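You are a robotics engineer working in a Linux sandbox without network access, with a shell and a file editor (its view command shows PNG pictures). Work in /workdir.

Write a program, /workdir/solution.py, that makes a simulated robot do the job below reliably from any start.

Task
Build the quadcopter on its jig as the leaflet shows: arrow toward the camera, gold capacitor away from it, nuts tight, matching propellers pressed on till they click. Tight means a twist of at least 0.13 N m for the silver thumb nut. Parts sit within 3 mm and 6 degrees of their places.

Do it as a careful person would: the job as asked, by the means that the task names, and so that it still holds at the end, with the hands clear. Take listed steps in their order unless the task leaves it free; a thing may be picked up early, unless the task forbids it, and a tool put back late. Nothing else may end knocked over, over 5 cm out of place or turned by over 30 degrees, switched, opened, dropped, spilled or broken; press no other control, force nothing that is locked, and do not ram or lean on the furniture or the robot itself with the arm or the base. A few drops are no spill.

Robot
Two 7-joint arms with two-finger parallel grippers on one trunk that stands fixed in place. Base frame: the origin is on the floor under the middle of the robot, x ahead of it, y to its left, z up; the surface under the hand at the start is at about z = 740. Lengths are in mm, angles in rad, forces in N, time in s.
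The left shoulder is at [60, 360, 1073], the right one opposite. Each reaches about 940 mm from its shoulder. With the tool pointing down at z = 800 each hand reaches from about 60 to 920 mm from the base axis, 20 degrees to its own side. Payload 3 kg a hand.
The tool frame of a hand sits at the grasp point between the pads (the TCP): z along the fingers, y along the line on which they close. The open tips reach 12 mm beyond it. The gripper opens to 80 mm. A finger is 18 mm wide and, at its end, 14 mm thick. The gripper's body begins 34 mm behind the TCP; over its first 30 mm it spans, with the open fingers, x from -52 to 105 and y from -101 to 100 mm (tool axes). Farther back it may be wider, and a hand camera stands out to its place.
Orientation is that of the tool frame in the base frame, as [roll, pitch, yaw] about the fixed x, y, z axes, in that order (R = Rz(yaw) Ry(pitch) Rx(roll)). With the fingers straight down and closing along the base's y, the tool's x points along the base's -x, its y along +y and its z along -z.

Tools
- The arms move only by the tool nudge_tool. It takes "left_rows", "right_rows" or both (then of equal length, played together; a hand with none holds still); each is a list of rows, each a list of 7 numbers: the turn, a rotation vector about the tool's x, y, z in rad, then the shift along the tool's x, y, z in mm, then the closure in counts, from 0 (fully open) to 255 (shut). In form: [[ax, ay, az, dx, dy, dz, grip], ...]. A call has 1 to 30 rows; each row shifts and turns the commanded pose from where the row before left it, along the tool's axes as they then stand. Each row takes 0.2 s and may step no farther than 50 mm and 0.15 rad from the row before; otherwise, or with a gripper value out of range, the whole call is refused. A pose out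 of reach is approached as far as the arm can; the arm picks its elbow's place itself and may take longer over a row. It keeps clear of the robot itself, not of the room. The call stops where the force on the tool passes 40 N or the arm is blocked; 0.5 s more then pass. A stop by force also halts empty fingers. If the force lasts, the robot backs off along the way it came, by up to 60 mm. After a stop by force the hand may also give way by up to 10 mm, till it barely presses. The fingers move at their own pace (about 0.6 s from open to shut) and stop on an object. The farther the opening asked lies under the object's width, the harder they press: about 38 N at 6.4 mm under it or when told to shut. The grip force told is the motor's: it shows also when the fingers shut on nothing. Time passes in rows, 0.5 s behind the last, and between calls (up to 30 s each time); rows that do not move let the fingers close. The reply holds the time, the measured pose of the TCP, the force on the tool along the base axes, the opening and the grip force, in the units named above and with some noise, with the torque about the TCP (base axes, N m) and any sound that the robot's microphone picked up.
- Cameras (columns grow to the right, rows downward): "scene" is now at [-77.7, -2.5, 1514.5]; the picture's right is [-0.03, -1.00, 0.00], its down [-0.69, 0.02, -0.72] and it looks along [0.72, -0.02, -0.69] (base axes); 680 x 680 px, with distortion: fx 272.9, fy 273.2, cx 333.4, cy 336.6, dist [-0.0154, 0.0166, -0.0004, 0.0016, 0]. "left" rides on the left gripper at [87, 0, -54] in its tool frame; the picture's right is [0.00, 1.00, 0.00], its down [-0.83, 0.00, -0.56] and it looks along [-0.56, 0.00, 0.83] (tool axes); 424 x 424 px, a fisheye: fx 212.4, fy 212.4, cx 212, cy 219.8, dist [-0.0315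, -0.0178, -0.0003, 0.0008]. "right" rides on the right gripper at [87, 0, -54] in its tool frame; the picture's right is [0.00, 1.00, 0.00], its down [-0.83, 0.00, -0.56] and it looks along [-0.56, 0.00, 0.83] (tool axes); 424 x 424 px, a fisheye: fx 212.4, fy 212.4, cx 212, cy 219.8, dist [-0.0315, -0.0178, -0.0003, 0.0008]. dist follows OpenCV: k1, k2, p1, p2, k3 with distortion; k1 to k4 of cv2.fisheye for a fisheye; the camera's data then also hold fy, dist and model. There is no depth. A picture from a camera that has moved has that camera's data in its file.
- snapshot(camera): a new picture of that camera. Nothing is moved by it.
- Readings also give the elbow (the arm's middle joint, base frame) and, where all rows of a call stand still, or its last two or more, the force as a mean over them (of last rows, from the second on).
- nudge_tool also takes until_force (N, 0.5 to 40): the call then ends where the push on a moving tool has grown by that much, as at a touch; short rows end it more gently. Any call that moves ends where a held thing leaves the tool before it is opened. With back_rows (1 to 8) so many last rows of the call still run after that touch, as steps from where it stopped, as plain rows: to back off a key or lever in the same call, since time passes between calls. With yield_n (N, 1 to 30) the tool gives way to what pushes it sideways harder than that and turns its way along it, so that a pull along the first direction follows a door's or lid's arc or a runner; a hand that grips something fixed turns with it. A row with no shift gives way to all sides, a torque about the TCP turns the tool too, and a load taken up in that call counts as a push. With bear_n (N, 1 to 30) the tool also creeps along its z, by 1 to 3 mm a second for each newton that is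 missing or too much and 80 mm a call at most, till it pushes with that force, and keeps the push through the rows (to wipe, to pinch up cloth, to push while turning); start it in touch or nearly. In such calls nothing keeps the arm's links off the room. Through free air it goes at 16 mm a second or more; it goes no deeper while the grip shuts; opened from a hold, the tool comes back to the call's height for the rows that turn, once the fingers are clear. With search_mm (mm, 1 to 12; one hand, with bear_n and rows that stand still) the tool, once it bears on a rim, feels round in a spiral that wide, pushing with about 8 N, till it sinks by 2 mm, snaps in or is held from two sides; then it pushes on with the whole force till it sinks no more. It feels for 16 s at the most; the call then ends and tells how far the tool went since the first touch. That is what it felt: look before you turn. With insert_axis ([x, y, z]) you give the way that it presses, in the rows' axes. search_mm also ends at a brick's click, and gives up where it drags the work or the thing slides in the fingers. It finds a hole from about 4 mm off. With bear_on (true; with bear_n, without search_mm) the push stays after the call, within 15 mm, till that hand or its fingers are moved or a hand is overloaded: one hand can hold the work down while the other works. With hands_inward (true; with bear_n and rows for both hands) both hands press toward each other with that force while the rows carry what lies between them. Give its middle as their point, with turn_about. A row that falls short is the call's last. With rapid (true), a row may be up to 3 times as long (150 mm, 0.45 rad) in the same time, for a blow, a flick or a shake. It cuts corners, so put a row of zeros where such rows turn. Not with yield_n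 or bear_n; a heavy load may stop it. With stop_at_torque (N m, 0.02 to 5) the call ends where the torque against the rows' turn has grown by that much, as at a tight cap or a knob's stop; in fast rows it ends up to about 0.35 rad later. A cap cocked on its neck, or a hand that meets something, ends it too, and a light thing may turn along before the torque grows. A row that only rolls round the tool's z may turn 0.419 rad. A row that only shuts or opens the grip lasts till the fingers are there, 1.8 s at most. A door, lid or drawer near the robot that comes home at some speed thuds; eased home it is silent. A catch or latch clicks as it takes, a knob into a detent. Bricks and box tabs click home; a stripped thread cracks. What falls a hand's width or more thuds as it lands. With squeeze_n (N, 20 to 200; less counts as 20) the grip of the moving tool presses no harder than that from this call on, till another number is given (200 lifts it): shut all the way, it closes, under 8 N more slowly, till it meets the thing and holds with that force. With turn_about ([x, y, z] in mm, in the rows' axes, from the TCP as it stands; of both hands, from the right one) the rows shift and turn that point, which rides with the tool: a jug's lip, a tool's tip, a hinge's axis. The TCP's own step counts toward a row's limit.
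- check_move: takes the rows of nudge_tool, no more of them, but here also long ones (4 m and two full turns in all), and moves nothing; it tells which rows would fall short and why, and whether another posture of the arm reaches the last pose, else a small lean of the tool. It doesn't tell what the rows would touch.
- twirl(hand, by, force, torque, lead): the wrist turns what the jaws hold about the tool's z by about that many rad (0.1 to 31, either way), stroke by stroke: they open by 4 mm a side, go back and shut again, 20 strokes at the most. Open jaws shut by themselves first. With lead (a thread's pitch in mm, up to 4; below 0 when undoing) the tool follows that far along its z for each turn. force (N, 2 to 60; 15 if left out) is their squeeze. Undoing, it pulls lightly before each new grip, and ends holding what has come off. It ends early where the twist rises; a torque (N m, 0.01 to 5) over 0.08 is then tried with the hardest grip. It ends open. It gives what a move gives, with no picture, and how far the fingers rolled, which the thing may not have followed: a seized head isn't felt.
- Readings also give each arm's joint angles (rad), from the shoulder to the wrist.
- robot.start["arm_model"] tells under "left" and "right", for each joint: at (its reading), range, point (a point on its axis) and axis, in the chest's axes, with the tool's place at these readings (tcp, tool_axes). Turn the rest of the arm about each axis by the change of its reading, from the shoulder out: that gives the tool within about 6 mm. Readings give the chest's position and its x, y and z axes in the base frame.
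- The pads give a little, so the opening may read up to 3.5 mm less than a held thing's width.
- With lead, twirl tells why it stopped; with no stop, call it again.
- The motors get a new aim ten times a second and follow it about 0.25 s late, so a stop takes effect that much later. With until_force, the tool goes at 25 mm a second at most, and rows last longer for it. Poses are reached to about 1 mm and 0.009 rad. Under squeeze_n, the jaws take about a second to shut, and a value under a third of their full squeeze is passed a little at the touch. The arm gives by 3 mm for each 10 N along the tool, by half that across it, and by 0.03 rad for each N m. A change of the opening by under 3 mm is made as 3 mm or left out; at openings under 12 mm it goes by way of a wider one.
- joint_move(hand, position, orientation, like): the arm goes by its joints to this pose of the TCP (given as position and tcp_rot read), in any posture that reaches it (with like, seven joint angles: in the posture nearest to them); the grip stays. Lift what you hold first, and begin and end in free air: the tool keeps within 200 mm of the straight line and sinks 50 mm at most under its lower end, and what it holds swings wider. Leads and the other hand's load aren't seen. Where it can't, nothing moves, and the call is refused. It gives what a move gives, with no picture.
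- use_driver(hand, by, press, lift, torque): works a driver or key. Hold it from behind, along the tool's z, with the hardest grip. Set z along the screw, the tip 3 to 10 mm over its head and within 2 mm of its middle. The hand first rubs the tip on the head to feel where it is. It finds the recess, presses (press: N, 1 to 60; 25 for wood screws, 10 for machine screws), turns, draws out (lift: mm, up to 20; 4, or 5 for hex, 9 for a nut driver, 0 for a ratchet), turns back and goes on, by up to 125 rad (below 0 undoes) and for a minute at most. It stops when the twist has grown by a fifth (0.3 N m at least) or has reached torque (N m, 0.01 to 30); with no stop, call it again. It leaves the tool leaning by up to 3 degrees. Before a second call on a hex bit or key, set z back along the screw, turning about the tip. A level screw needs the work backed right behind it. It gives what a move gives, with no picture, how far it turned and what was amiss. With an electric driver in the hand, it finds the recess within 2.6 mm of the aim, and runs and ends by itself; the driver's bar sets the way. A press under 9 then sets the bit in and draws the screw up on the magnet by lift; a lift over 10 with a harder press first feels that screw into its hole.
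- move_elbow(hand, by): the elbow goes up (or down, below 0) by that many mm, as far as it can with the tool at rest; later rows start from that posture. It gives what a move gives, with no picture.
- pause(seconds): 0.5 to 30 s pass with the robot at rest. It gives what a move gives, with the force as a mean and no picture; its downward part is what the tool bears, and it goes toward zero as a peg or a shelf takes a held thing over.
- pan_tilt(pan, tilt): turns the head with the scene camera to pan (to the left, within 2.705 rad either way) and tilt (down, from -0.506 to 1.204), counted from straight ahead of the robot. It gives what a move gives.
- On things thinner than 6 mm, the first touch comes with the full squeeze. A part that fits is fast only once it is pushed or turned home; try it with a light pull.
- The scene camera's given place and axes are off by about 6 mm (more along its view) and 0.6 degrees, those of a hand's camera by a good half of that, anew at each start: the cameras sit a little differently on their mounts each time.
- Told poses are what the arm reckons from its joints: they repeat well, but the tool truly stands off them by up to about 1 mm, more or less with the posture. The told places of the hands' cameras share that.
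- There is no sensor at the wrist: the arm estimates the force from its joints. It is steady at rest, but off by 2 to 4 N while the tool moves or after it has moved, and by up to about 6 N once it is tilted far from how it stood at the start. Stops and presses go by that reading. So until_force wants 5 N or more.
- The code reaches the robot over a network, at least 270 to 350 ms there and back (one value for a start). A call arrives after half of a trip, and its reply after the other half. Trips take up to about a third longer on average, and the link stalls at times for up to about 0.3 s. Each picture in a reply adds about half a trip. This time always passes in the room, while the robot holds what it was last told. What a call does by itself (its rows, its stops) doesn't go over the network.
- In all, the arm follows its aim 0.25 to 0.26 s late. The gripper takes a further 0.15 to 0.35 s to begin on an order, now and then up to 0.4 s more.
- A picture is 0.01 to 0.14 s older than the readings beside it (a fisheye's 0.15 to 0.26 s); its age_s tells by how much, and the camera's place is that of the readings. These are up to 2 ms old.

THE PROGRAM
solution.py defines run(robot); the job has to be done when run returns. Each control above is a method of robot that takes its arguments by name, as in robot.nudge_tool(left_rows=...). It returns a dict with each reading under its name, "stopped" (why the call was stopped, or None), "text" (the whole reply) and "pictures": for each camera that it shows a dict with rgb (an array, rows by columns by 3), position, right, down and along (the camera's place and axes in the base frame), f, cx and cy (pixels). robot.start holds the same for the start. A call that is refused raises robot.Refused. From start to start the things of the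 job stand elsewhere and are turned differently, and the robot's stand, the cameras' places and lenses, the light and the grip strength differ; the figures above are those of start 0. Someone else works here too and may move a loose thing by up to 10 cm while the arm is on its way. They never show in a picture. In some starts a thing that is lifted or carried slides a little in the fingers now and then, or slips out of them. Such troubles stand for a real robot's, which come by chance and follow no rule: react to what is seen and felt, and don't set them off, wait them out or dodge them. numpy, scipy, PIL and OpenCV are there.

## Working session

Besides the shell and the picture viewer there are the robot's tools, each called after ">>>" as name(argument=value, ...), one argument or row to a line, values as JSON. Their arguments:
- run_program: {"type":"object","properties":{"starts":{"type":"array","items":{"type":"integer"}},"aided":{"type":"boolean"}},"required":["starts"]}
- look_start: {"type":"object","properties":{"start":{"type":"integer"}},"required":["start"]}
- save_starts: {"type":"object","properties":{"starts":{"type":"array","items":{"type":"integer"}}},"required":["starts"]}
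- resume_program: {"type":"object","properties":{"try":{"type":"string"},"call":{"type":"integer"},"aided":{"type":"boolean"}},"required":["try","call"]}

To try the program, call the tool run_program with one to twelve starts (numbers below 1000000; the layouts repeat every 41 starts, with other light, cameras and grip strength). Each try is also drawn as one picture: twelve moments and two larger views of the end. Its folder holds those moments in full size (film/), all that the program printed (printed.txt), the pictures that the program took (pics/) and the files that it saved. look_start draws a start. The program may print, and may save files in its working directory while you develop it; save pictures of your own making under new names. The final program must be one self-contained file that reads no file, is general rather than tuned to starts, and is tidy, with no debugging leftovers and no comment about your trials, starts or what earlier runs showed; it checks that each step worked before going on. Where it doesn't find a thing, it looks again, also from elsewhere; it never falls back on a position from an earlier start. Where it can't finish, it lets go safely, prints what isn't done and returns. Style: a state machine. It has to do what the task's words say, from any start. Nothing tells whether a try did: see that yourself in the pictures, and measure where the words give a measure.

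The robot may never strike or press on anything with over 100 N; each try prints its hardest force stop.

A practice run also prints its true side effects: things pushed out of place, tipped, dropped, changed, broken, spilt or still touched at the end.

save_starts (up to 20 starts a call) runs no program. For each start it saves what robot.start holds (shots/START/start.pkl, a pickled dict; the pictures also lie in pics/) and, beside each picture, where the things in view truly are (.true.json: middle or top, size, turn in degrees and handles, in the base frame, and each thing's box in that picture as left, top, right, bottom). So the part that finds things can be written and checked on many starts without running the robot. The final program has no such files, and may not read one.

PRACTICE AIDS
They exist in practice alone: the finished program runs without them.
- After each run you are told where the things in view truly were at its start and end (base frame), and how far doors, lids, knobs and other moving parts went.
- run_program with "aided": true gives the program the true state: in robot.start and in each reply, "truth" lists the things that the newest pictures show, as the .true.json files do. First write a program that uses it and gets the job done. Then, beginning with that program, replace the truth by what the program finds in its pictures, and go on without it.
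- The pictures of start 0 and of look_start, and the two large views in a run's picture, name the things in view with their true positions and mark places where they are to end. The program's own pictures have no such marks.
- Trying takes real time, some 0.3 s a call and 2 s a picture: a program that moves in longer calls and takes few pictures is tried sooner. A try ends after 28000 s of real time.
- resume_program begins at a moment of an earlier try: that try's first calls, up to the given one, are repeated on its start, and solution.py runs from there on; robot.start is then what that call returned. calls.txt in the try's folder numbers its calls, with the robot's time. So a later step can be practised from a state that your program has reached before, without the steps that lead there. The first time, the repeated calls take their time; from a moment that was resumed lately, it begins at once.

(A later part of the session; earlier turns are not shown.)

```bash
cd /workdir; cat src/c_vision.py
```

```text
# ---------------------------------------------------------------- seeing

STUFFS = list(LOOKS)
UNKNOWN = len(STUFFS)
LOOK_TABLE = np.array([*LOOKS.values(), LOOKS["vague"]])
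MOUNT = pose((86.6, 0, -53.4), Rotation.from_matrix([[0, -0.8268, -0.5625], [1, 0, 0], [0, -0.5625, 0.8268]])
             .as_matrix())


def tint(rgb):
    """Brightness and two hues of colours that are scaled to the gripper's white."""
    red, green, blue = np.moveaxis(np.maximum(rgb, 0), -1, 0)
    total = red + green + blue + 0.25
    return np.stack([np.log(total / 3.25), (red - green) / total, ((red + green) / 2 - blue) / total], -1)


def misfit(tints, stuff):
    """How unlike the stuffs (by number) these tints are, in squared spreads."""
    looks = LOOK_TABLE[stuff]
    return (((tints - looks[..., :3]) / looks[..., [3, 4, 4]]) ** 2).sum(-1)


class View:
    """One picture of a hand's fisheye, with where the hand stood."""

    def __init__(self, picture, gap, mount, fixed=()):
        axes = np.array([picture[name] for name in ("right", "down", "along")], float).T
        self.tool = pose(picture["position"], Rotation.from_matrix(axes).as_matrix()) @ inv(MOUNT)
        self.camera = self.tool @ mount
        self.hand = (self.tool, hand_solids(round(gap, 1)))
        self.focal = np.array([picture["f"], picture["fy"]], float)
        self.centre = np.array([picture["cx"], picture["cy"]], float)
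        self.bend = np.append(np.array(picture["dist"], float)[::-1], 1.0)
        rgb = np.asarray(picture["rgb"], np.float32)
        body = self.pixels(apply(self.tool, [(20, y, -46) for y in range(-30, 31, 2)])).round().astype(int)
        self.rgb = rgb / np.median(cv2.blur(rgb, (5, 5))[body[:, 1], body[:, 0]], axis=0)
        self.tints = tint(cv2.GaussianBlur(self.rgb, (0, 0), 0.8))
        self.matches = {}
        self.fixed = list(fixed)

    @cached_property
    def clear(self):
        """The pixels that show neither the hand nor the fixed things."""
        grid = np.stack(np.meshgrid(*(np.arange(0.5, size, 2) for size in self.rgb.shape[1::-1])), -1)
        depth = self.cast(self.rays(grid).reshape(-1, 3), [self.hand] + self.fixed)[0].reshape(grid.shape[:2])
        hidden = cv2.resize((np.isfinite(depth) | ~self.inside(grid)).astype(np.uint8), self.rgb.shape[1::-1])
        return cv2.dilate(hidden, np.ones((5, 5))) == 0

    def pixels(self, points, camera=None):
        local = apply(inv(self.camera if camera is None else camera), points)
        off = length(local[..., :2]) + 1e-9
        angle = np.arctan2(off, local[..., 2])
        bent = angle * np.polyval(self.bend, np.minimum(angle, 1.5) ** 2)
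        return self.centre + self.focal * local[..., :2] * (bent / off)[..., None]

    def rays(self, pixels):
        plane = (pixels - self.centre) / self.focal
        bent = length(plane) + 1e-9
        angle = bent
        for _ in range(8):
            angle = bent / np.polyval(self.bend, np.minimum(angle, 1.5) ** 2)
        local = np.concatenate([plane * (np.sin(angle) / bent)[..., None], np.cos(angle)[..., None]], -1)
        return local @ self.camera[:3, :3].T

    def point(self, pixels, height):
        """Where the pixels' rays reach that height."""
        eye, rays = self.camera[:3, 3], self.rays(np.asarray(pixels, float))
        return eye + rays * ((height - eye[2]) / np.minimum(rays[..., 2], -0.05))[..., None]

    def inside(self, pixels, margin=0):
        size = np.array(self.rgb.shape[1::-1])
        return ((length((pixels - self.centre) / self.focal) < 1 - margin / self.focal[0])
                & (pixels > margin).all(-1) & (pixels < size - 1 - margin).all(-1))

    def colours(self, pixels):
        grid = np.asarray(pixels, np.float32).reshape(len(pixels), -1, 2)
        found = cv2.remap(self.rgb, grid[..., 0], grid[..., 1], cv2.INTER_CUBIC)
        return found.reshape(*pixels.shape[:-1], 3)

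    def match(self, stuff):
        """How well each pixel fits a stuff, from 0 to 1."""
        if stuff not in self.matches:
            self.matches[stuff] = 1 / (1 + (misfit(self.tints, STUFFS.index(stuff)) / 9) ** 2)
        return self.matches[stuff]

    def cast(self, rays, scene):
        """Depth and stuff of what each ray meets first among the scene's (pose, solids)."""
        depth, stuff = np.full(len(rays), np.inf), np.full(len(rays), UNKNOWN)
        for place, solids in scene:
            eye, local = apply(inv(place), self.camera[:3, 3]), rays @ place[:3, :3]
            for solid in solids:
                far = solid.entry(eye, local)
                nearer = far < depth
                depth[nearer], stuff[nearer] = far[nearer], STUFFS.index(solid.stuff)
        return depth, stuff


class Edges:
    """The visible edges of a shape in a view, and where the picture really shows them."""

    def __init__(self, view, place, solids, others, reach):
        self.view = view
        self._sample(place, solids)
        self._keep_visible(place, [(place, solids)] + others, reach)
        self.expected = len(self.points)
        self.weights = np.zeros(0)
        if self.expected:
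            self._measure(reach)

    def _sample(self, place, solids):
        eye = apply(inv(place), self.view.camera[:3, 3])
        corners = np.vstack([solid.corners for solid in solids])
        pixels = self.view.pixels(apply(place, corners))
        first, starts, ends, shares = 0, [], [], []
        for solid in solids:
            for chain in solid.outlines(eye):
                chain = chain + first
                run = np.append(0, np.cumsum(length(np.diff(pixels[chain], axis=0)) + 1e-6))
                marks = np.arange(1.0, run[-1], 2.0)
                link = np.searchsorted(run, marks) - 1
                share = (marks - run[link]) / (run[link + 1] - run[link])
                clear = solid.smooth | (np.minimum(marks - run[link], run[link + 1] - marks) > 1.5)
                starts.append(chain[link][clear])
                ends.append(chain[link + 1][clear])
                shares.append(share[clear])
            first += len(solid.corners)
        self.starts, self.ends, self.shares = (np.concatenate(part) for part in (starts, ends, shares))
        along = corners[self.ends] - corners[self.starts]
        self.points = corners[self.starts] + self.shares[:, None] * along
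        self.pixels = self.view.pixels(apply(place, self.points))
        way = self.view.pixels(apply(place, self.points + 0.01 * along)) - self.pixels
        self.normals = way[:, ::-1] * (1, -1) / (length(way)[:, None] + 1e-12)
        self.sides = np.zeros((len(way), 2), int)

    def _keep(self, mask):
        for name in ("starts", "ends", "shares", "points", "pixels", "normals", "sides"):
            setattr(self, name, getattr(self, name)[mask])

    def _keep_visible(self, place, scene, reach):
        self._keep(self.view.inside(self.pixels, reach + 4))
        beside = np.array([-2.2, -0.4, 0, 0.4, 2.2])[:, None, None]
        rays = self.view.rays(self.pixels + beside * self.normals).reshape(-1, 3)
        depth, stuff = (found.reshape(5, -1) for found in self.view.cast(rays, scene))
        in_front = depth[2] > length(apply(place, self.points) - self.view.camera[:3, 3]) - 0.4
        self.sides = stuff[[1, 3]].T
        self._keep(in_front & (stuff[0] == stuff[1]) & (stuff[3] == stuff[4]) & (stuff[1] != stuff[3])
                   & (stuff != STUFFS.index("vague")).all(0))

    def _measure(self, reach):
        across = np.arange(-reach - 3, reach + 3.1, 0.5)
        line = self.pixels[:, None] + across[:, None] * self.normals[:, None]
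        way = self.normals[:, None, ::-1] * (1, -1)
        profile = sum(self.view.colours(line + shift * way) for shift in (-1, 0, 1)) / 3
        before, after = profile[:, :-8], profile[:, 8:]
        change = after - before
        slope = ((profile[:, 5:-3] - profile[:, 3:-5] + 0.5 * (profile[:, 6:-2] - profile[:, 2:-6]))
                 * change).sum(-1) / (length(change) + 1e-6)
        tints = tint(before), tint(after)
        cost, swapped = (sum(np.minimum(misfit(tints[i], self.sides[:, [order[i]]]), 30) for i in (0, 1))
                         for order in ((0, 1), (1, 0)))
        peak = (slope >= np.roll(slope, 1, 1)) & (slope > np.roll(slope, -1, 1)) & (slope > 0.04)
        peak[:, [0, 1, -2, -1]] = False
        score = ((peak & (cost < 16) & (cost < swapped - 1)) * np.sqrt(np.abs(slope))
                 * np.exp(-cost / 16 - (across[4:-4] / reach) ** 2 / 2))
        rows, best = np.arange(len(score)), np.clip(score.argmax(1), 2, score.shape[1] - 3)
        low, top, high = (slope[rows, best + shift] for shift in (-1, 0, 1))
        offset = across[4:-4][best] + 0.25 * (low - high) / np.minimum(low - 2 * top + high, -1e-6)
        found = score[rows, best] > 0
        self.pixels = self.pixels + offset[:, None] * self.normals
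        self.weights = np.minimum(top / 0.25, 1.0)[found]
        self._keep(found)

    def errors(self, place, camera=None):
        """How far, in pixels, the shape's edges lie from the measured ones."""
        return ((self.view.pixels(apply(place, self.points), camera) - self.pixels) * self.normals).sum(1)


def solve(errors, edges, values, spreads, reach):
    """Robust least squares of the edges' errors; the values are drawn toward zero within their spreads."""
    weights = np.concatenate([edge.weights for edge in edges])
    tolerance = max(reach / 2.5, 0.8)
    now = errors(values)
    slopes = np.column_stack([(errors(values + delta) - now) / 1e-3 for delta in np.diag(spreads * 1e-3)])
    change = np.zeros(len(values))
    for _ in range(8):
        trust = weights / (1 + ((now + slopes @ change) / tolerance) ** 2) ** 2
        normal = slopes.T @ (trust[:, None] * slopes) + np.eye(len(values))
        change = -np.linalg.solve(normal, slopes.T @ (trust * now) + values / spreads)
    agreed = (np.abs(now + slopes @ change) < 1).sum() / max(sum(edge.expected for edge in edges), 20)
    return values + spreads * change, agreed


def refine(views, place, solids, others, spreads, reaches=(6, 4, 2.5, 2)):
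    """The pose near place at which the shape's edges fit the views, and the share of them that do."""
    values, spreads = np.zeros(6), np.array(spreads, float)
    for reach in reaches:
        edges = [Edges(view, place @ step(values), solids, [view.hand] + others, reach) for view in views]
        values, agreed = solve(lambda now: np.concatenate([edge.errors(place @ step(now)) for edge in edges]),
                               edges, values, spreads, reach)
    return place @ step(values), agreed


def likeness(view, kind, place, slack=0.0):
    """How well the view shows the kind within slack mm of place, from 0 to 1 (None: it is out of sight),
    and the pose that fits best."""
    outline = view.pixels(apply(place, np.vstack([solid.corners for solid in kind.solids])))
    size = np.array(view.clear.shape[::-1])
    if view.inside(outline).mean() < 0.5:
        return None, place
    stride = int(np.ceil(np.sqrt(np.prod(np.ptp(outline, axis=0)) / 2000)))
    low, high = np.maximum(outline.min(0) - 5 * stride, 0), np.minimum(outline.max(0) + 5 * stride, size)
    grid = np.stack(np.meshgrid(*(np.arange(int(a), int(b), stride) for a, b in zip(low, high))), -1)
    stuff = view.cast(view.rays(grid).reshape(-1, 3), [(place, kind.solids)])[1].reshape(grid.shape[:2])
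    body, clear = stuff != UNKNOWN, view.clear[grid[..., 1], grid[..., 0]]
    near, far = (cv2.dilate(body.astype(np.uint8), np.ones((width, width))) > 0 for width in (3, 7))
    if (body & clear).sum() <= 0.55 * body.sum() or not (far & ~near & clear).any():
        return None, place
    mark = apply(place, kind.mark.point)
    span = np.linspace(-1, 1, 11 if slack else 1) * slack * view.focal[0] / length(mark - view.camera[:3, 3])
    shifts = np.unique(np.round(list(itertools.product(span, span))).astype(int), axis=0)

    def mean(match, mask):
        pixels = grid[mask & clear][::1 + mask.sum() // 250]
        pixels = np.clip(pixels + shifts[:, None], 0, size - 1)
        return match[pixels[..., 1], pixels[..., 0]].mean(1)

    shown = [number for number in np.unique(stuff[body & clear]) if STUFFS[number] != "vague"]
    if not shown:
        return None, place
    score = np.average([mean(view.match(STUFFS[number]), stuff == number) for number in shown], axis=0,
                       weights=[(stuff == number).sum() ** 0.7 for number in shown])
    score *= np.sqrt(mean(np.maximum(view.match("wood"), view.match("table")), far & ~near))
    moved = view.point(view.pixels(mark) + shifts[score.argmax()], mark[2]) - mark
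    return score.max(), pose(moved) @ place


def patches(view, stuff):
    """The middle and the area, in pixels, of each patch of a stuff."""
    mask = ((view.match(stuff) > 0.5) & view.clear).astype(np.uint8)
    _, _, stats, middles = cv2.connectedComponentsWithStats(mask)
    return zip(middles[1:], stats[1:, cv2.CC_STAT_AREA])


def spot(view, kind, table, wanted):
    """The (likeness, pose) of what may be of this kind, at the places that wanted lets through."""
    found, mark = [], np.array(kind.mark.point)
    for middle, area in patches(view, kind.mark.stuff):
        point = view.point(middle, table + kind.home + mark[2])
        scale = view.focal[0] / length(point - view.camera[:3, 3])
        if not (0.2 < area / scale ** 2 / kind.mark.area < 2.2 and wanted(point)):
            continue
        around = tuple(slice(max(int(at - 35 * scale), 0), int(at + 35 * scale)) for at in middle[::-1])
        wood, bare = ((view.match(stuff)[around] > 0.5).sum() for stuff in ("wood", "table"))
        foot = max(kind.home, TRAY_TOP) if wood > (0.6 if kind.home else 2) * bare else 0
        best = 0, pose(view.point(middle, table + foot + mark[2]) - mark)
        turns = np.arange(0, kind.period or 0.1, np.pi / 12)
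        for slack, yaws in ((12, turns), (5, np.radians([-8, -4, 0, 4, 8])), (2, np.radians([-2, 0, 2]))):
            tries = [likeness(view, kind, best[1] @ flat(*mark, yaw) @ pose(-mark), slack)
                     for yaw in (yaws if kind.period else [0])]
            best = max([best] + [one for one in tries if one[0] is not None], key=lambda one: one[0])
            if best[0] < 0.3:
                break
        found.append(best)
    return sorted(found, key=lambda one: -one[0])


def crossing(views, points):
    """The point nearest to the views' rays through these points."""
    eyes = np.array([view.camera[:3, 3] for view in views])
    rays = (points - eyes) / length(points - eyes)[:, None]
    across = np.eye(3) - rays[:, :, None] * rays[:, None]
    return np.linalg.solve(across.sum(0), (across @ eyes[..., None]).sum(0))[:, 0]


def calibrate(views, jig):
    """How the camera sits on the hand, and where the jig stands, from views of the jig and the fingers."""
    seen = []
    for view in views:
        rough = likeness(view, JIG, jig, slack=14)[1]
        place, agreed = refine([view], rough, JIG.solids, [], [6, 6, 6, 0.03, 0.03, 0.05], (9, 6, 4, 2.5))
        if agreed > 0.45:
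            seen.append(Edges(view, place, JIG.solids, [view.hand], 2))
    if len(seen) < 4:
        return None
    values = np.zeros(10 + 3 * len(seen))
    spreads = np.array([4] * 3 + [0.01] * 3 + [10, 10, 1, 0.1] + [0.3] * 3 * len(seen))
    fingers = []

    def errors(now):
        mount, place = MOUNT @ step(now[:6]), jig @ flat(*now[6:10])
        return np.concatenate(
            [edge.errors(place, pose(shift) @ edge.view.tool @ mount)
             for edge, shift in zip(seen, now[10:].reshape(-1, 3))]
            + [edge.errors(np.eye(4), mount) for edge in fingers])

    for reach in (40, 15, 5, 5, 3, 2):
        values, agreed = solve(errors, seen + fingers, values, spreads, reach)
        for view in views:
            view.camera = view.tool @ MOUNT @ step(values[:6])
        if reach <= 5:
            fingers = [Edges(edge.view, *edge.view.hand, [], reach) for edge in seen[:3]]
    return (MOUNT @ step(values[:6]), jig @ flat(*values[6:10])) if agreed > 0.5 else None


class Ground:
    """A map of the table's plane: where it is bare, where wood lies and where the leaflet stands."""

    CELL = 5.0

    def __init__(self, height):
        cells = np.meshgrid(np.arange(450, 1200, self.CELL), np.arange(-700, 700, self.CELL), [height], indexing="ij")
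        self.points = np.stack(cells, -1)[:, :, 0]
        self.shares = {stuff: np.zeros(self.points.shape[:2]) for stuff in ("table", "wood", "paper")}
        self.range = np.full(self.points.shape[:2], 520.0)

    def add(self, view):
        """Take over the cells that this view shows about as closely as any before."""
        pixels, far = view.pixels(self.points), length(self.points - view.camera[:3, 3])
        columns, rows = np.moveaxis(np.clip(pixels.round().astype(int), 0, len(view.clear) - 1), -1, 0)
        better = view.inside(pixels) & view.clear[rows, columns] & (far < self.range + 30)
        self.range[better] = far[better]
        for stuff, share in self.shares.items():
            share[better] = view.match(stuff)[rows, columns][better]

    def _areas(self, stuff, gaps, least):
        mask = cv2.morphologyEx((self.shares[stuff] > 0.5).astype(np.uint8), cv2.MORPH_CLOSE, np.ones((gaps, gaps)))
        return cv2.morphologyEx(mask, cv2.MORPH_OPEN, np.ones((least, least))) > 0

    def bare(self, points, margin):
        room = cv2.distanceTransform(self._areas("table", 3, 3).astype(np.uint8), cv2.DIST_L2, 3) * self.CELL
        cells = np.round((points - self.points[0, 0])[:, :2] / self.CELL).astype(int)
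        return room[tuple(np.clip(cells, 0, np.array(room.shape) - 1).T)].min() > margin

    def wood(self):
        """Points on top of the tray and the rack's board."""
        return self.points[self._areas("wood", 3, 3)] + (0, 0, TRAY_TOP + 2)

    def leaflet(self, behind):
        """Points on the face of the leaflet, which leans back."""
        paper = self._areas("paper", 5, 9) & (self.points[..., 0] > behind)
        foot = self.points[paper & (paper.cumsum(0) == 1)]
        return (foot[:, None] + np.arange(0, 300, 8)[:, None] * (0.25, 0, 1)).reshape(-1, 3)
```

```bash
cd /workdir; cat src/d_hand.py src/e_plan.py
```

```text
# ---------------------------------------------------------------- moving

ARM_LENGTH, WRIST_BACK, WRIST_OUT = 719.0, 207.0, 88.0
TWIST_RANGE = np.radians([-203, 105])
PLAY = np.array([0.55] * 3 + [0.005] * 3)       # how far the tool may rest from its commanded pose
SHUT, OPEN = 0.0, 80.0


def tool_pose(position, heading, lean=0.0):
    """Fingers down and the camera looking along heading; lean swings the finger tips that way."""
    return flat(*position, heading) @ spin((0, np.pi - lean, 0))


def looking_at(target, heading, lean, distance):
    """The tool's pose from which its camera has the target in view, clear of the fingers."""
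    sight = np.array([-np.sin(0.42), 0, np.cos(0.42)])
    return tool_pose(target, heading, lean) @ pose(-distance * sight - MOUNT[:3, 3])


def heading_of(tool):
    return float(np.arctan2(-tool[0, 1], tool[1, 1]))


class Dropped(Exception):
    """The part has slipped out of the fingers."""


class Hand:
    """One arm with its gripper and camera."""

    def __init__(self, robot, side):
        self.robot, self.side = robot, side
        self.sign = 1 if side == "left" else -1
        self.shoulder = np.add(robot.start["chest position"], robot.start["arm_model"][side]["point"][0])
        self.mount = MOUNT
        self.opening = OPEN
        self.aim = np.eye(4)
        self._read(robot.start)
        self.aim = self.tool

    def _read(self, reply):
        turn = Rotation.from_euler("xyz", reply[f"{self.side}_tcp_rot"]).as_matrix()
        self.tool = pose(reply[f"{self.side}_position"], turn)
        self.gap = reply[f"{self.side}_finger_gap"]
        self.force = np.array(reply[f"{self.side}_force"])
        self.aim = self.tool @ step(np.clip(step_of(inv(self.tool) @ self.aim), -PLAY, PLAY))
        return reply

    def twist(self, tool):
        """The last joint's angle with the tool at this pose."""
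        x, y, _ = apply(inv(tool), self.shoulder)
        middle = TWIST_RANGE.mean()
        return wrap(np.arctan2(self.sign * y, x) - middle) + middle

    def spare_reach(self, tool):
        """How many mm the arm could still stretch at this pose (below 0: it doesn't get there)."""
        if not TWIST_RANGE[0] < self.twist(tool) < TWIST_RANGE[1]:
            return -np.inf
        x, y, z = apply(inv(tool), self.shoulder)
        return ARM_LENGTH - np.hypot(np.hypot(x, y) - WRIST_OUT, z + WRIST_BACK)

    def _parts(self, tool):
        """A pose as position, heading and tilt, with the heading counted the way the wrist can turn."""
        x, y, _ = tool[:3, 3] - self.shoulder
        about = np.arctan2(y, x) + self.sign * self.twist(tool)
        heading = about + wrap(heading_of(tool) - about)
        return np.concatenate([tool[:3, 3], [heading], step_of(inv(tool_pose((0, 0, 0), heading)) @ tool)[3:]])

    def _play(self, poses, **options):
        """Send the rows that lead through these poses."""
        grip = round(255 * (1 - self.opening / OPEN))
        for first in range(0, len(poses), 30):
            chain = [self.aim] + poses[first:first + 30]
            rows = [[*map(float, np.roll(step_of(inv(a) @ b), 3)), grip] for a, b in zip(chain, chain[1:])]
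            self.aim = chain[-1]
            reply = self._read(self.robot.nudge_tool(**{f"{self.side}_rows": rows}, **options))
            if "left the tool" in (reply["stopped"] or ""):
                raise Dropped
            if reply["stopped"]:
                break
        return reply

    def move(self, *goals, pace=40.0, **options):
        """Go straight from goal to goal, at most pace mm a row."""
        poses, start = [], self._parts(self.aim)
        for goal in goals:
            end = self._parts(goal)
            turn = abs(end[3] - start[3]) + length(end[4:] - start[4:])
            rows = int(max(length(end[:3] - start[:3]) / pace, turn / 0.125)) + 1
            poses += [tool_pose(part[:3], part[3]) @ spin(part[4:]) for part in np.linspace(start, end, rows + 1)[1:]]
            start = end
        return self._play(poses, **options)

    def stay(self, rows=1, **options):
        return self._play([self.aim] * rows, **options)

    def off(self, goal):
        """How far the tool is from a pose, in units of its play."""
        return np.abs(step_of(inv(self.tool) @ goal) / PLAY).max()

    def settle(self, goal):
        """Take up what is left of the way to the goal; tells whether the tool is there."""
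        for _ in range(3):
            if self.off(goal) < 1.15:
                break
            self.move(goal)
        return self.off(goal) < 3

    def travel(self, goal, height, pace=40.0):
        """Go up to that height, across on the robot's side of the work, and down to the goal."""
        def over(tool, radius=np.inf):
            out = tool[:2, 3] - self.shoulder[:2]
            spot = self.shoulder[:2] + out * min(1, radius / length(out))
            return pose((*spot, max(height, tool[2, 3])), tool[:3, :3])

        way = [over(self.aim), over(goal), goal]
        if abs(self._parts(goal)[3] - self._parts(self.aim)[3]) > 0.3 or length((goal - self.aim)[:2, 3]) > 120:
            way[1:1] = [over(self.aim, 730), over(goal, 730)]
        return not self.move(*way, pace=pace)["stopped"] and self.settle(goal)

    def set_fingers(self, opening):
        self.opening = opening
        return self.stay(2)

    def twirl(self, **options):
        reply = self._read(self.robot.twirl(hand=self.side, **options))
        self.opening = self.gap
        return reply

    def look(self, fixed=()):
        picture = self.robot.snapshot(camera=self.side)["pictures"][self.side]
        return View(picture, self.gap, self.mount, fixed)


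# ---------------------------------------------------------------- choosing a grip

FINGER_ROOM = 13.0      # how much wider than a part the fingers open
LEANS = (0, 4, -4, 8, -8, 12, -12, 16, -16, 21, -21, 26, -26, 31, -31, 36, -36, 40, -40)


@dataclass(eq=False)
class Grip:
    """A way to hold a kind of part: the tool's pose in the part's frame."""
    tool: np.ndarray
    lean: float
    depth: float
    cost: float


@dataclass(eq=False)
class Move:
    """A hand takes a part by a grip and sets it down elsewhere; the turns choose among its like sides."""
    hand: Hand
    grip: Grip
    pick_turn: float
    put_turn: float
    cost: float
    rest: np.ndarray = None     # where on the table it is set down, if not on its seat


@lru_cache(maxsize=None)
def grips(kind):
    found = []
    for depth, hold, heading, lean in itertools.product(kind.depths, kind.holds, kind.headings, LEANS):
        angle = np.radians(lean)
        tips = (hold, 0, depth + 9 * abs(np.sin(angle)) + 4 * np.cos(angle))
        cost = (abs(lean) / 6 + (lean / 20) ** 2 + abs(wrap(heading, 180)) / 15
                + 0.7 * kind.depths.index(depth) + 0.5 * kind.holds.index(hold))
        found.append(Grip(tool_pose(tips, np.radians(heading), angle) @ pose((0, 0, -8)), abs(lean), depth, cost))
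    return sorted(found, key=lambda grip: grip.cost)


def clearance(tool, gaps, points, table):
    """The least distance of the hand from the points, and of all but its finger tips from the table."""
    local, least = apply(inv(tool), points), 30.0
    for solid in hand_hull(*gaps):
        near = local[length(local - solid.middle) < solid.radius + least]
        least = min(least, solid.gap(near).min(initial=least))
        if solid.stuff != "pad":
            least = min(least, apply(tool, solid.corners)[:, 2].min() - table)
    return least


def stances(hand, grip, kind, place, points, table):
    """The (cost, turn) of the best way to have a part at this place in this grip (inf: there is none)."""
    if place[2, 3] + grip.depth < table + 0.3:
        return np.inf, 0
    options = []
    for turn in kind.turns():
        tool = place @ flat(0, 0, 0, turn) @ grip.tool
        spare, twist = hand.spare_reach(tool), hand.twist(tool)
        if spare > 2.5 and hand.sign * tool[1, 3] > -280:
            cramped = max(0, twist - TWIST_RANGE[1] + 0.4, TWIST_RANGE[0] + 0.3 - twist)
            options.append((30 / spare + 0.35 * abs(twist) + 3 * cramped, turn, tool))
    best = np.inf, 0
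    for cost, turn, tool in sorted(options, key=lambda option: option[0]):
        if cost < best[0]:
            room = clearance(tool, (kind.width, kind.width + FINGER_ROOM), points, table)
            if room > 0.8:
                best = min(best, (cost + max(0, 4 / room - 0.5), turn))
    return best


def plan(hands, kind, source, target, points, table, rests):
    """The next move of a part from source to target: straight there, or to one of the rests on the table."""
    def rate(place, choices):
        near = points[(length(points[:, :2] - place[:2, 3]) < 270) & (points[:, 2] > place[2, 3] - 12)]
        rated = {choice: stances(*choice, kind, place, near, table) for choice in choices}
        return {choice: stance for choice, stance in rated.items() if stance[0] < np.inf}

    def link(picks, puts, rest=None):
        moves = [Move(hand, grip, picks[hand, grip][1], turn, grip.cost + picks[hand, grip][0] + cost, rest)
                 for (hand, grip), (cost, turn) in puts.items() if (hand, grip) in picks]
        return min(moves, key=lambda move: move.cost, default=None)

    def cheapest(rated):
        shallow = [(hand, grip) for hand, grip in rated if grip.depth > 0]
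        return sorted(shallow, key=lambda choice: choice[1].cost + rated[choice][0])[:6]

    choices = list(itertools.product(hands, grips(kind)))
    picks = rate(source, choices)
    puts = rate(target, [(hand, grip) for hand, grip in choices if grip.lean <= kind.lean])
    best = link(picks, puts)
    for extra, rest in rests if best is None or best.cost > 9 else []:
        first = link(picks, rate(rest, cheapest(picks)), rest)
        second = link(rate(rest, cheapest(puts)), puts)
        if first and second:
            first.cost += second.cost + extra
            best = first if best is None or first.cost < best.cost else best
    return best
```

```bash
cd /workdir; cat src/f_job.py; cat dev/mk.sh dev/hooks.py
```

```text
# ---------------------------------------------------------------- the job

TABLE_GUESS = 740.0
CARRY_HEIGHT = 128.0            # of the tool over the table, on its way
HOVER = 5.0                     # of a part over the posts that take it
TOUCH = 7.0                     # N
NUT_TORQUE, THREAD_PITCH = 0.2, 0.8
TRIES = 6
# Where to look, for the left hand and mirrored for the right: x, y, heading, lean.
VANTAGES = [(670, 290, 0, 0), (850, 270, 0, 0.4), (620, 60, 0, 0), (860, 90, 0, 0.4), (690, 500, 0, 0),
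            (850, 480, 0, 0.4), (760, 200, -1.3, 0), (740, 380, 1.0, 0)]
# How to look at the jig while finding the camera's true place: heading, lean.
CALIBRATION_LOOKS = [(0, 0.45), (0, 0), (1.2, 0), (-1.2, 0.25), (-1.9, 0), (-3.0, -0.1)]


class Job:
    """The state machine. Each state is a method that returns the next one."""

    def __init__(self, robot):
        self.robot = robot
        self.hands = [Hand(robot, "left"), Hand(robot, "right")]
        self.steps = leaflet()
        self.table = TABLE_GUESS
        self.jig = self.ground = None
        self.loose = []
        self.step = self.thing = self.move = self.hand = None
        self.held = None        # the part's pose in the tool's frame
        self.seat = None        # where it is to go, as the hand that holds it sees it
        self.tries = 0

    def run(self):
        state = self.find_jig
        while state:
            state = state()

    # -------- what is known of the table

    def fixed(self):
        return [thing for thing in [self.jig] + [step.part for step in self.steps] if thing]

    def scene(self, *without):
        return [(thing.place, thing.kind.solids) for thing in self.fixed() + self.loose if thing not in without]

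    def obstacles(self, *without):
        things = [thing for thing in self.fixed() + self.loose if thing not in without]
        return np.vstack([apply(thing.place, thing.kind.frame) for thing in things]
                         + [self.ground.wood(), self.ground.leaflet(self.jig.place[0, 3] + 115)])

    def missing(self, kind):
        needed = sum(step.kind is kind and not step.part for step in self.steps)
        return needed - sum(thing.kind is kind for thing in self.loose)

    def look(self, hand):
        return hand.look([(thing.place, thing.kind.solids) for thing in self.fixed()])

    def take_in(self, view):
        """Drop the loose things that are gone from where the view shows, and add those not yet known."""
        def near(point):
            return length(point[:2] - view.camera[:2, 3]) < 1.4 * (view.camera[2, 3] - self.table)

        def new(point):
            return near(point) and all(length(apply(thing.place, thing.kind.mark.point) - point) > 22
                                       for thing in self.loose)

        self.ground.add(view)
        for thing in [thing for thing in self.loose if near(thing.place[:3, 3])]:
            score = likeness(view, thing.kind, thing.place, slack=8)[0]
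            if score is not None and score < 0.4:
                self.loose.remove(thing)
        found = [(score, Thing(kind, place)) for kind in KINDS if self.missing(kind)
                 for score, place in spot(view, kind, self.table, new) if score > kind.mark.likeness]
        for _, thing in sorted(found, key=lambda one: -one[0]):
            if self.missing(thing.kind) and new(apply(thing.place, thing.kind.mark.point)):
                self.loose.append(thing)

    # -------- moves that several states make

    def use(self, hand):
        """Send the other hand out of the way."""
        for other in self.hands:
            park = tool_pose((440, 540 * other.sign, self.table + 280), 0)
            if other is not hand and length((other.tool - park)[:3, 3]) > 20:
                other.travel(park, self.table + CARRY_HEIGHT)

    def travel(self, hand, goal):
        self.use(hand)
        if self.held is None:
            return hand.travel(goal, self.table + CARRY_HEIGHT)
        return hand.travel(goal, self.table + 86 - (pose(rotation=goal[:3, :3]) @ self.held)[2, 3], pace=25)

    def overlook(self, hand, x, y, heading, lean):
        self.travel(hand, looking_at((x, y * hand.sign, self.table), heading * hand.sign, lean, 255))
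        return self.look(hand)

    def is_free(self, hand, tool, obstacles):
        return hand.spare_reach(tool) > 3 and clearance(tool, (0, round(hand.opening)), obstacles, self.table) > 10

    def back_off(self):
        """Open the fingers a little, and lift the hand straight up."""
        hand = self.hand
        hand.set_fingers(self.thing.kind.width + FINGER_ROOM)
        hand.move(raised(hand.aim, 42), pace=14)
        self.held = None

    def retry(self, why):
        """Take the step up again from the start, with the hand empty."""
        print(f"{self.step.name}: {why}")
        self.tries += 1
        return self.choose_part if self.tries < TRIES else self.finish

    # -------- getting to know the place

    def find_jig(self):
        for vantage in [(750, 30, 0, 0.1)] + VANTAGES:
            for hand in self.hands:
                found = spot(self.overlook(hand, *vantage), JIG, self.table, lambda point: True)
                if found and found[0][0] > JIG.mark.likeness:
                    self.jig = Thing(JIG, found[0][1])
                    return self.calibrate
        print("The jig is nowhere to be seen.")
        return self.finish

    def calibrate(self):
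        places = []
        for hand in self.hands:
            views, result = [], None
            for distance in (165, 200):
                for heading, lean in CALIBRATION_LOOKS:
                    middle = self.jig.place[:3, 3] + (0, 0, FRAME_TOP)
                    if self.travel(hand, looking_at(middle, heading * hand.sign, lean, distance)):
                        views.append(hand.look())
                result = calibrate(views, self.jig.place)
                if result:
                    break
            if not result:
                print(f"The {hand.side} camera doesn't make out the jig.")
                return self.finish
            hand.mount, self.jig.place = result
            places.append(self.jig.place)
        self.jig.place = places[0] @ step(step_of(inv(places[0]) @ places[1]) / 2)
        self.table = self.jig.place[2, 3]
        self.ground = Ground(self.table)
        return self.survey

    def survey(self):
        for hand in self.hands[::-1]:
            for vantage in VANTAGES[2::-1]:
                self.take_in(self.overlook(hand, *vantage))
        return self.next_step

    # -------- one part after the other

    def next_step(self):
        self.step = next((step for step in self.steps if not step.part), None)
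        self.tries = 0
        return self.choose_part if self.step else self.finish

    def search(self):
        """Look from more and more places until a part of the wanted kind turns up."""
        kind = self.step.kind
        first = self.hand or self.hands[0]
        for vantage_set in (VANTAGES[:4], VANTAGES[4:]):
            for hand in sorted(self.hands, key=lambda hand: hand is not first):
                for vantage in vantage_set:
                    self.take_in(self.overlook(hand, *vantage))
                    if any(thing.kind is kind for thing in self.loose):
                        return self.choose_part
        print(f"No {kind.name} is to be seen.")
        return self.finish

    def rests(self, kind):
        """Bare places on the table to set a part down and take it anew, each with its cost."""
        middle = pose(-kind.frame.mean(0) * (1, 1, 0))
        spots = [(1 + abs(y) / 70 + abs(x + 150) / 50, self.jig.place @ flat(x, y, 0, yaw) @ middle)
                 for x in (-165, -145, -125) for y in (0, -30, 30, -70, 70, -140, 140)
                 for yaw in np.arange(0, kind.period or 0.1, np.pi / 4)]
        others = cKDTree(self.obstacles(self.thing)[:, :2])
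        spots = [(cost, place) for cost, place in sorted(spots, key=lambda spot: spot[0])
                 if others.query(apply(place, kind.frame)[:, :2])[0].min() > 14
                 and self.ground.bare(apply(place, kind.frame), 8)]
        return spots[:24]

    def target(self):
        return (self.step.base.part if self.step.base else self.jig).place @ self.step.seat

    def plan_for(self, thing):
        self.thing = thing
        return plan(self.hands, thing.kind, thing.place, self.target(), self.obstacles(thing), self.table,
                    self.rests(thing.kind))

    def choose_part(self):
        things = [thing for thing in self.loose if thing.kind is self.step.kind]
        if not things:
            return self.search
        for thing in sorted(things, key=lambda thing: length((thing.place - self.target())[:2, 3])):
            self.move = self.plan_for(thing)
            if self.move:
                self.hand = self.move.hand
                return self.measure_part
        self.loose = [thing for thing in self.loose if thing not in things]
        return self.retry("no way to take the part where it lies")

    def pick_pose(self):
        return self.thing.place @ flat(0, 0, 0, self.move.pick_turn) @ self.move.grip.tool

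    def measure_part(self):
        """Look at the part from two sides, the second time from right over the grip."""
        hand, thing, kind = self.hand, self.thing, self.thing.kind
        hand.opening = kind.width + FINGER_ROOM
        planned, obstacles = self.pick_pose(), self.obstacles()
        above = raised(planned, 45)
        level = flat(0, 0, 0, heading_of(above))
        aside = [pose(apply(level, shift)) @ above for shift in
                 ((70, 0, 20), (50, 0, 45), (0, 60, 15), (0, -60, 15), (-15, 60, 40), (-15, -60, 40), (-50, 0, 20))]
        aside = next((tool for tool in aside if self.is_free(hand, tool, obstacles)), raised(above, 60))
        self.travel(hand, aside)
        views = [self.look(hand)]
        hand.move(pose((*above[:2, 3], aside[2, 3]), above[:3, :3]), above)
        views.append(self.look(hand))
        seen = [likeness(view, kind, thing.place, slack=14) for view in views]
        agreed = 0
        if all(score is not None and score > 0.35 for score, _ in seen):
            mark = crossing(views, np.array([apply(place, kind.mark.point) for _, place in seen]))
            place = pose(mark - apply(thing.place, kind.mark.point)) @ thing.place
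            place, agreed = refine(views, place, kind.solids, self.scene(thing),
                                   [4, 4, 4, 1e-4, 1e-4, 0.1 if kind.period else 1e-4], (8, 6, 4, 2.5, 2))
        if agreed < 0.45:
            self.loose.remove(thing)
            self.take_in(views[0])
            return self.retry("the part isn't where it was seen")
        thing.place = place
        if np.abs(step_of(inv(planned) @ self.pick_pose()) / ([6] * 3 + [0.12] * 3)).max() > 1:
            return self.retry("the part lies differently than it seemed")
        return self.grasp

    def grasp(self):
        hand, thing, kind = self.hand, self.thing, self.thing.kind
        pick = self.pick_pose()
        hand.move(raised(pick, 40))
        blocked = hand.move(raised(pick, 14), pace=5, until_force=TOUCH)["stopped"]
        blocked = blocked or hand.move(pick, pace=2.5, until_force=TOUCH)["stopped"]
        if blocked and hand.tool[2, 3] > pick[2, 3] + 1.5:
            self.back_off()
            return self.retry("the fingers met something on their way down")
        hand.settle(pick)
        hand.set_fingers(SHUT)
        if abs(hand.gap - kind.width + 1) > 3:
            self.back_off()
            return self.retry("the fingers didn't close on the part as they should")
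        self.held = inv(hand.tool) @ thing.place @ flat(0, 0, 0, self.move.pick_turn)
        self.held[1, 3] = inv(self.move.grip.tool)[1, 3]
        self.loose.remove(thing)
        hand.move(raised(pick, 12), pace=4)
        return self.set_down if self.move.rest is not None else self.carry

    def holding(self, place):
        """The tool's pose that has the held part at this place."""
        return place @ flat(0, 0, 0, self.move.put_turn) @ inv(self.held)

    def check_hold(self, view):
        """Whether the view shows the part in the fingers; its pose there is brought up to date."""
        kind = self.thing.kind
        spreads = [0.3, 0.5, 0.3, 0.01, 0.01, 0.02]
        place, agreed = refine([view], view.tool @ self.held, kind.solids, [], spreads, (5, 3, 2))
        if agreed < 0.5:
            place, agreed = refine([view], view.tool @ self.held, kind.solids, [], [3, .5, 3, .05, .05, .02], (10, 7, 5, 3, 2))
        self.held = inv(view.tool) @ place
        return agreed > 0.45

    def set_down(self):
        hand, rest = self.hand, self.move.rest
        self.travel(hand, raised(self.holding(rest), 14))
        self.check_hold(self.look(hand))
        hand.move(raised(self.holding(rest), -2), pace=1, until_force=TOUCH)
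        self.thing.place = rest @ flat(0, 0, 0, self.move.put_turn)
        self.loose.append(self.thing)
        self.back_off()
        return self.choose_part

    def carry(self):
        self.seat = self.target()
        self.travel(self.hand, raised(self.holding(self.seat), self.step.post + HOVER))
        return self.align

    def align(self):
        """Put the part right over its posts, by a picture that shows both."""
        hand, step_ = self.hand, self.step
        base = step_.base.part if step_.base else self.jig
        view = self.look(hand)
        self.check_hold(view)
        others = self.scene(base) + [(view.tool @ self.held, self.thing.kind.solids)]
        place, agreed = refine([view], base.place, base.kind.solids, others, [0.4] * 3 + [0.001] * 3, (4, 2.5, 2))
        self.seat = place @ step_.seat
        hover = raised(self.holding(self.seat), step_.post + HOVER)
        hand.move(hover)
        hand.settle(hover)
        return self.insert

    def above_seat(self):
        return (self.hand.tool @ self.held)[2, 3] - self.seat[2, 3]

    def insert(self):
        hand = self.hand
        hand.move(raised(self.holding(self.seat), -2), pace=1.5, until_force=TOUCH)
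        if self.step.kind is NUT:
            return self.tighten
        if self.step.base:
            return self.press_home
        if self.above_seat() > 1.5:
            hand.stay(2, bear_n=10, search_mm=3, insert_axis=[float(v) for v in -hand.tool[2, :3]])
        return self.let_go

    def tighten(self):
        for _ in range(3):
            reply = self.hand.twirl(by=31, force=15, torque=NUT_TORQUE, lead=THREAD_PITCH)
            if reply["stopped"]:
                break
        return self.let_go

    def press_home(self):
        if self.above_seat() > 4:
            self.hand.stay(2, bear_n=8, search_mm=3, insert_axis=[float(v) for v in -self.hand.tool[2, :3]])
        for k in range(4):
            r = self.hand.move(raised(self.hand.aim, -3.5), pace=1, until_force=38)
            if 'click' in r['text'] or r['stopped']:
                break
        return self.let_go

    def let_go(self):
        kind = self.thing.kind
        self.back_off()
        view = self.look(self.hand)
        spreads = [0.4, 2, 2, 0.01, 0.01, 0.02] if kind in ARMS.values() else [0.4, 0.4, 3, 0.01, 0.01, 0.02]
        place, agreed = refine([view], self.seat, kind.solids, self.scene(), spreads)
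        self.thing.place = place
        self.step.part = self.thing
        return self.next_step

    def finish(self):
        self.use(None)
        undone = [step.name for step in self.steps if not step.part]
        print("Not done: " + ", ".join(undone) if undone else "The quadcopter is built.")
        return None


def run(robot):
    Job(robot).run()
#!/bin/bash
# usage: mk.sh 'python code that updates CFG'
cd /workdir
cat src/*.py > solution.py
if [ "$1" != "final" ]; then python3 - "$1" <<'P'
import sys
open('/workdir/solution.py','a').write(open('/workdir/dev/hooks.py').read().replace('#CFG#',sys.argv[1]))
P
fi
python3 -m py_compile solution.py && rm -rf __pycache__


# ======== development hooks
import pickle, time, os, sys
np.set_printoptions(precision=2, suppress=True, linewidth=200)
CFG = dict(stop=None, resume=None, skip=[], only=None)
#CFG#
_LOG = open('log.txt', 'w')
def dbg(*a):
    print(*a, file=_LOG, flush=True)
def fmt(m):
    v = step_of(m); return np.r_[v[:3], np.degrees(v[3:])]
class Spy:
    def __init__(s, robot):
        s.r = robot; s.start = robot.start; s.n = CFG.get('call0', 0); s.truth = robot.start.get('truth'); s.pics = []
    def __getattr__(s, name):
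        f = getattr(s.r, name)
        if not callable(f) or isinstance(f, type): return f
        def call(**k):
            r = f(**k); s.n += 1
            if 'truth' in r: s.truth = r['truth']
            if name == 'snapshot':
                s.last = (s.n, r['pictures'][k['camera']])
                return r
            side = k.get('hand') or ('left' if 'left_rows' in k else 'right')
            if name == 'twirl' or 'sound' in r['text'] or 'click' in r['text']: dbg('   TEXT', ' | '.join(l for l in r['text'].splitlines() if not l.startswith(('left_', 'right_', 'chest', 'head', 'clock')))[:900])
            extra = {a: b for a, b in r.items() if a not in ('text', 'pictures', 'truth', 'clock', 'chest position', 'chest axes', 'head pan, tilt', 'arm_model') and not a.startswith(('left_', 'right_')) and 'joints allow' not in a and b is not None}
            opts = {a: b for a, b in k.items() if not a.endswith('_rows')}
            if opts or extra or CFG.get('verbose'):
                dbg(f'   #{s.n} t{r.get("clock")} {name} {opts} -> p{r.get(side+"_position")} F{r.get(side+"_force")} M{r.get(side+"_moment")} g{r.get(side+"_finger_gap")}', {a: str(b)[:(60 if 'as much as was asked' in str(b) else 400)] for a, b in extra.items()})
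            return r
        return call
_refine = refine
def refine(views, place, solids, others, spreads, reaches=(6, 4, 2.5, 2)):
    out, agreed = _refine(views, place, solids, others, spreads, reaches)
    name = [k.name for k in KINDS + [JIG] if k.solids is solids]
    dbg('   refine', name, [getattr(v, 'n', 0) for v in views], 'd', fmt(inv(place) @ out), 'at', fmt(out)[[0, 1, 2, 5]], f'agreed {agreed:.2f}')
    _FITS.append(dict(views=[(getattr(v, 'n', 0), v.camera, v.tool, getattr(v, 'gap', 80)) for v in views], place=place, out=out, kind=name, spreads=spreads, agreed=agreed,
                      others=[(p, [k.name for k in KINDS + [JIG] if k.solids is s]) for p, s in others]))
    return out, agreed
_FITS = []
_look = Hand.look
def look(self, fixed=()):
    v = _look(self, fixed); v.n = self.robot.last[0]; v.gap = self.gap
    _VIEWS.append((v.n, self.side, self.gap, self.mount, self.robot.truth))
    return v
_VIEWS = []
Hand.look = look
_RNG = np.random.default_rng(int(time.time() * 1e3) % 100000 + os.getpid())
_DROP = dict(arm=False)
_play = Hand._play
def play(self, poses, **options):
    if _DROP['arm'] and len(poses) > 4:
        _DROP['arm'] = False
        k = int(_RNG.integers(2, min(len(poses), 27)))
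        chain = [self.aim] + poses[:k + 3]
        rows = [[*map(float, np.roll(step_of(inv(a) @ b), 3)), 255 if i < k else 60] for i, (a, b) in enumerate(zip(chain, chain[1:]))]
        rows += [[0] * 6 + [60]] * 2
        self.aim = chain[-1]
        self._read(self.robot.nudge_tool(**{f'{self.side}_rows': rows[-30:] if len(rows) <= 30 else rows[:30]}))
        self.opening = self.gap
        dbg(f'   INDUCED DROP at row {k} of {len(poses)}', poses[min(k + 1, len(poses) - 1)][:3, 3])
        raise Dropped
    return _play(self, poses, **options)
Hand._play = play
class Pk(pickle.Pickler):
    def persistent_id(s, o):
        if isinstance(o, Kind): return ('kind', o.name)
        if isinstance(o, Spy): return ('robot',)
        if isinstance(o, type) and o.__name__ in ('Job', 'Hand', 'Thing', 'Step', 'Ground', 'Move', 'Grip', 'View', 'Solid'): return ('class', o.__name__)
class Up(pickle.Unpickler):
    def persistent_load(s, i):
        if i[0] == 'kind': return [k for k in KINDS + [JIG] if k.name == i[1]][0]
        if i[0] == 'robot': return s.robot
        return globals()[i[1]]
def save(job, state, path):
    def plain(o):
        return o
    with open(path, 'wb') as f: Pk(f).dump((job, state))
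def run(robot):
    spy = Spy(robot); t0 = time.time()
    if CFG['resume']:
        u = Up(open(CFG['resume'], 'rb')); u.robot = spy; job, name = u.load(); state = getattr(job, name)
        for old, new in zip(job.steps, leaflet()):
            if old.name == new.name: old.seat, old.post = new.seat, new.post
    else:
        job = Job(spy); state = job.find_jig
    os.makedirs('states', exist_ok=True)
    try:
        while state:
            name = state.__name__
            dbg(f'[{spy.n}] {name} {job.step.name if job.step else ""} ({time.time()-t0:.0f}s)')
            if name in ('next_step', 'align', 'insert', 'tighten', 'press_home', 'choose_part', 'let_go'): save(job, name, f'states/{spy.n}_{name}.pkl')
            if CFG['stop'] and eval(CFG['stop']): break
            if name == 'carry' and CFG.get('drop') and eval(CFG['drop']): _DROP['arm'] = True
            try:
                if name == 'tighten' and CFG.get('notwirl'): state = job.let_go; continue
                state = state()
                if state and state.__name__ in ('search', 'finish') and job.tries >= 1 and job.step: job.steps.remove(job.step); state = job.next_step
            except Dropped:
                h = job.hand; at = h.tool[:3, 3].copy(); job.held = None; h.opening = OPEN
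                dbg('   DROPPED', job.step.name, name, at)
                h.move(raised(h.aim, 40))
                for dx, dy, hd, ln, d in [(0, 0, 0, 0, 240), (0, 0, 0, 0.45, 190), (0, 0, -1.2, 0, 190), (0, 0, 0.8, 0.1, 190)]:
                    g = looking_at((at[0], at[1], job.table + 15), hd * h.sign, ln, d)
                    if h.spare_reach(g) > 0: job.travel(h, g); job.look(h)
                save(job, name, f'states/{spy.n}_dropped.pkl')
                job.steps = [s for s in job.steps if s is not job.step]; state = job.next_step
                for s in job.steps:
                    if s.base is job.step: s.seat = s.base.seat @ s.seat; s.base = None; s.gone = True
            if name == 'calibrate':
                for h in job.hands: dbg('   mount', fmt(inv(MOUNT) @ h.mount))
                dbg('   jig', fmt(job.jig.place))
            if name == 'survey':
                for t in job.loose: dbg('   ', t.kind.name, fmt(t.place)[[0, 1, 2, 5]])
                if CFG['only']: job.steps = [s for s in job.steps if any(o in s.name for o in CFG['only'])]
            if name == 'choose_part' and job.move:
                m = job.move; dbg('   plan', m.hand.side, 'grip', fmt(inv(tool_pose((0,0,0),0)) @ m.grip.tool), f'cost {m.cost:.1f}', 'rest' if m.rest is not None else '', f'twist {np.degrees(m.hand.twist(job.pick_pose())):.0f} spare {m.hand.spare_reach(job.pick_pose()):.0f}')
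            if name == 'grasp' and job.held is not None: dbg('   held', fmt(job.held @ job.move.grip.tool), 'gap', job.hand.gap)
            if name in ('align', 'insert', 'press_home', 'tighten') and job.held is not None: dbg('   part vs seat', fmt(inv(job.seat @ flat(0, 0, 0, job.move.put_turn)) @ job.hand.tool @ job.held))
    finally:
        pickle.dump((_FITS, _VIEWS), open('fits.pkl', 'wb'))
```

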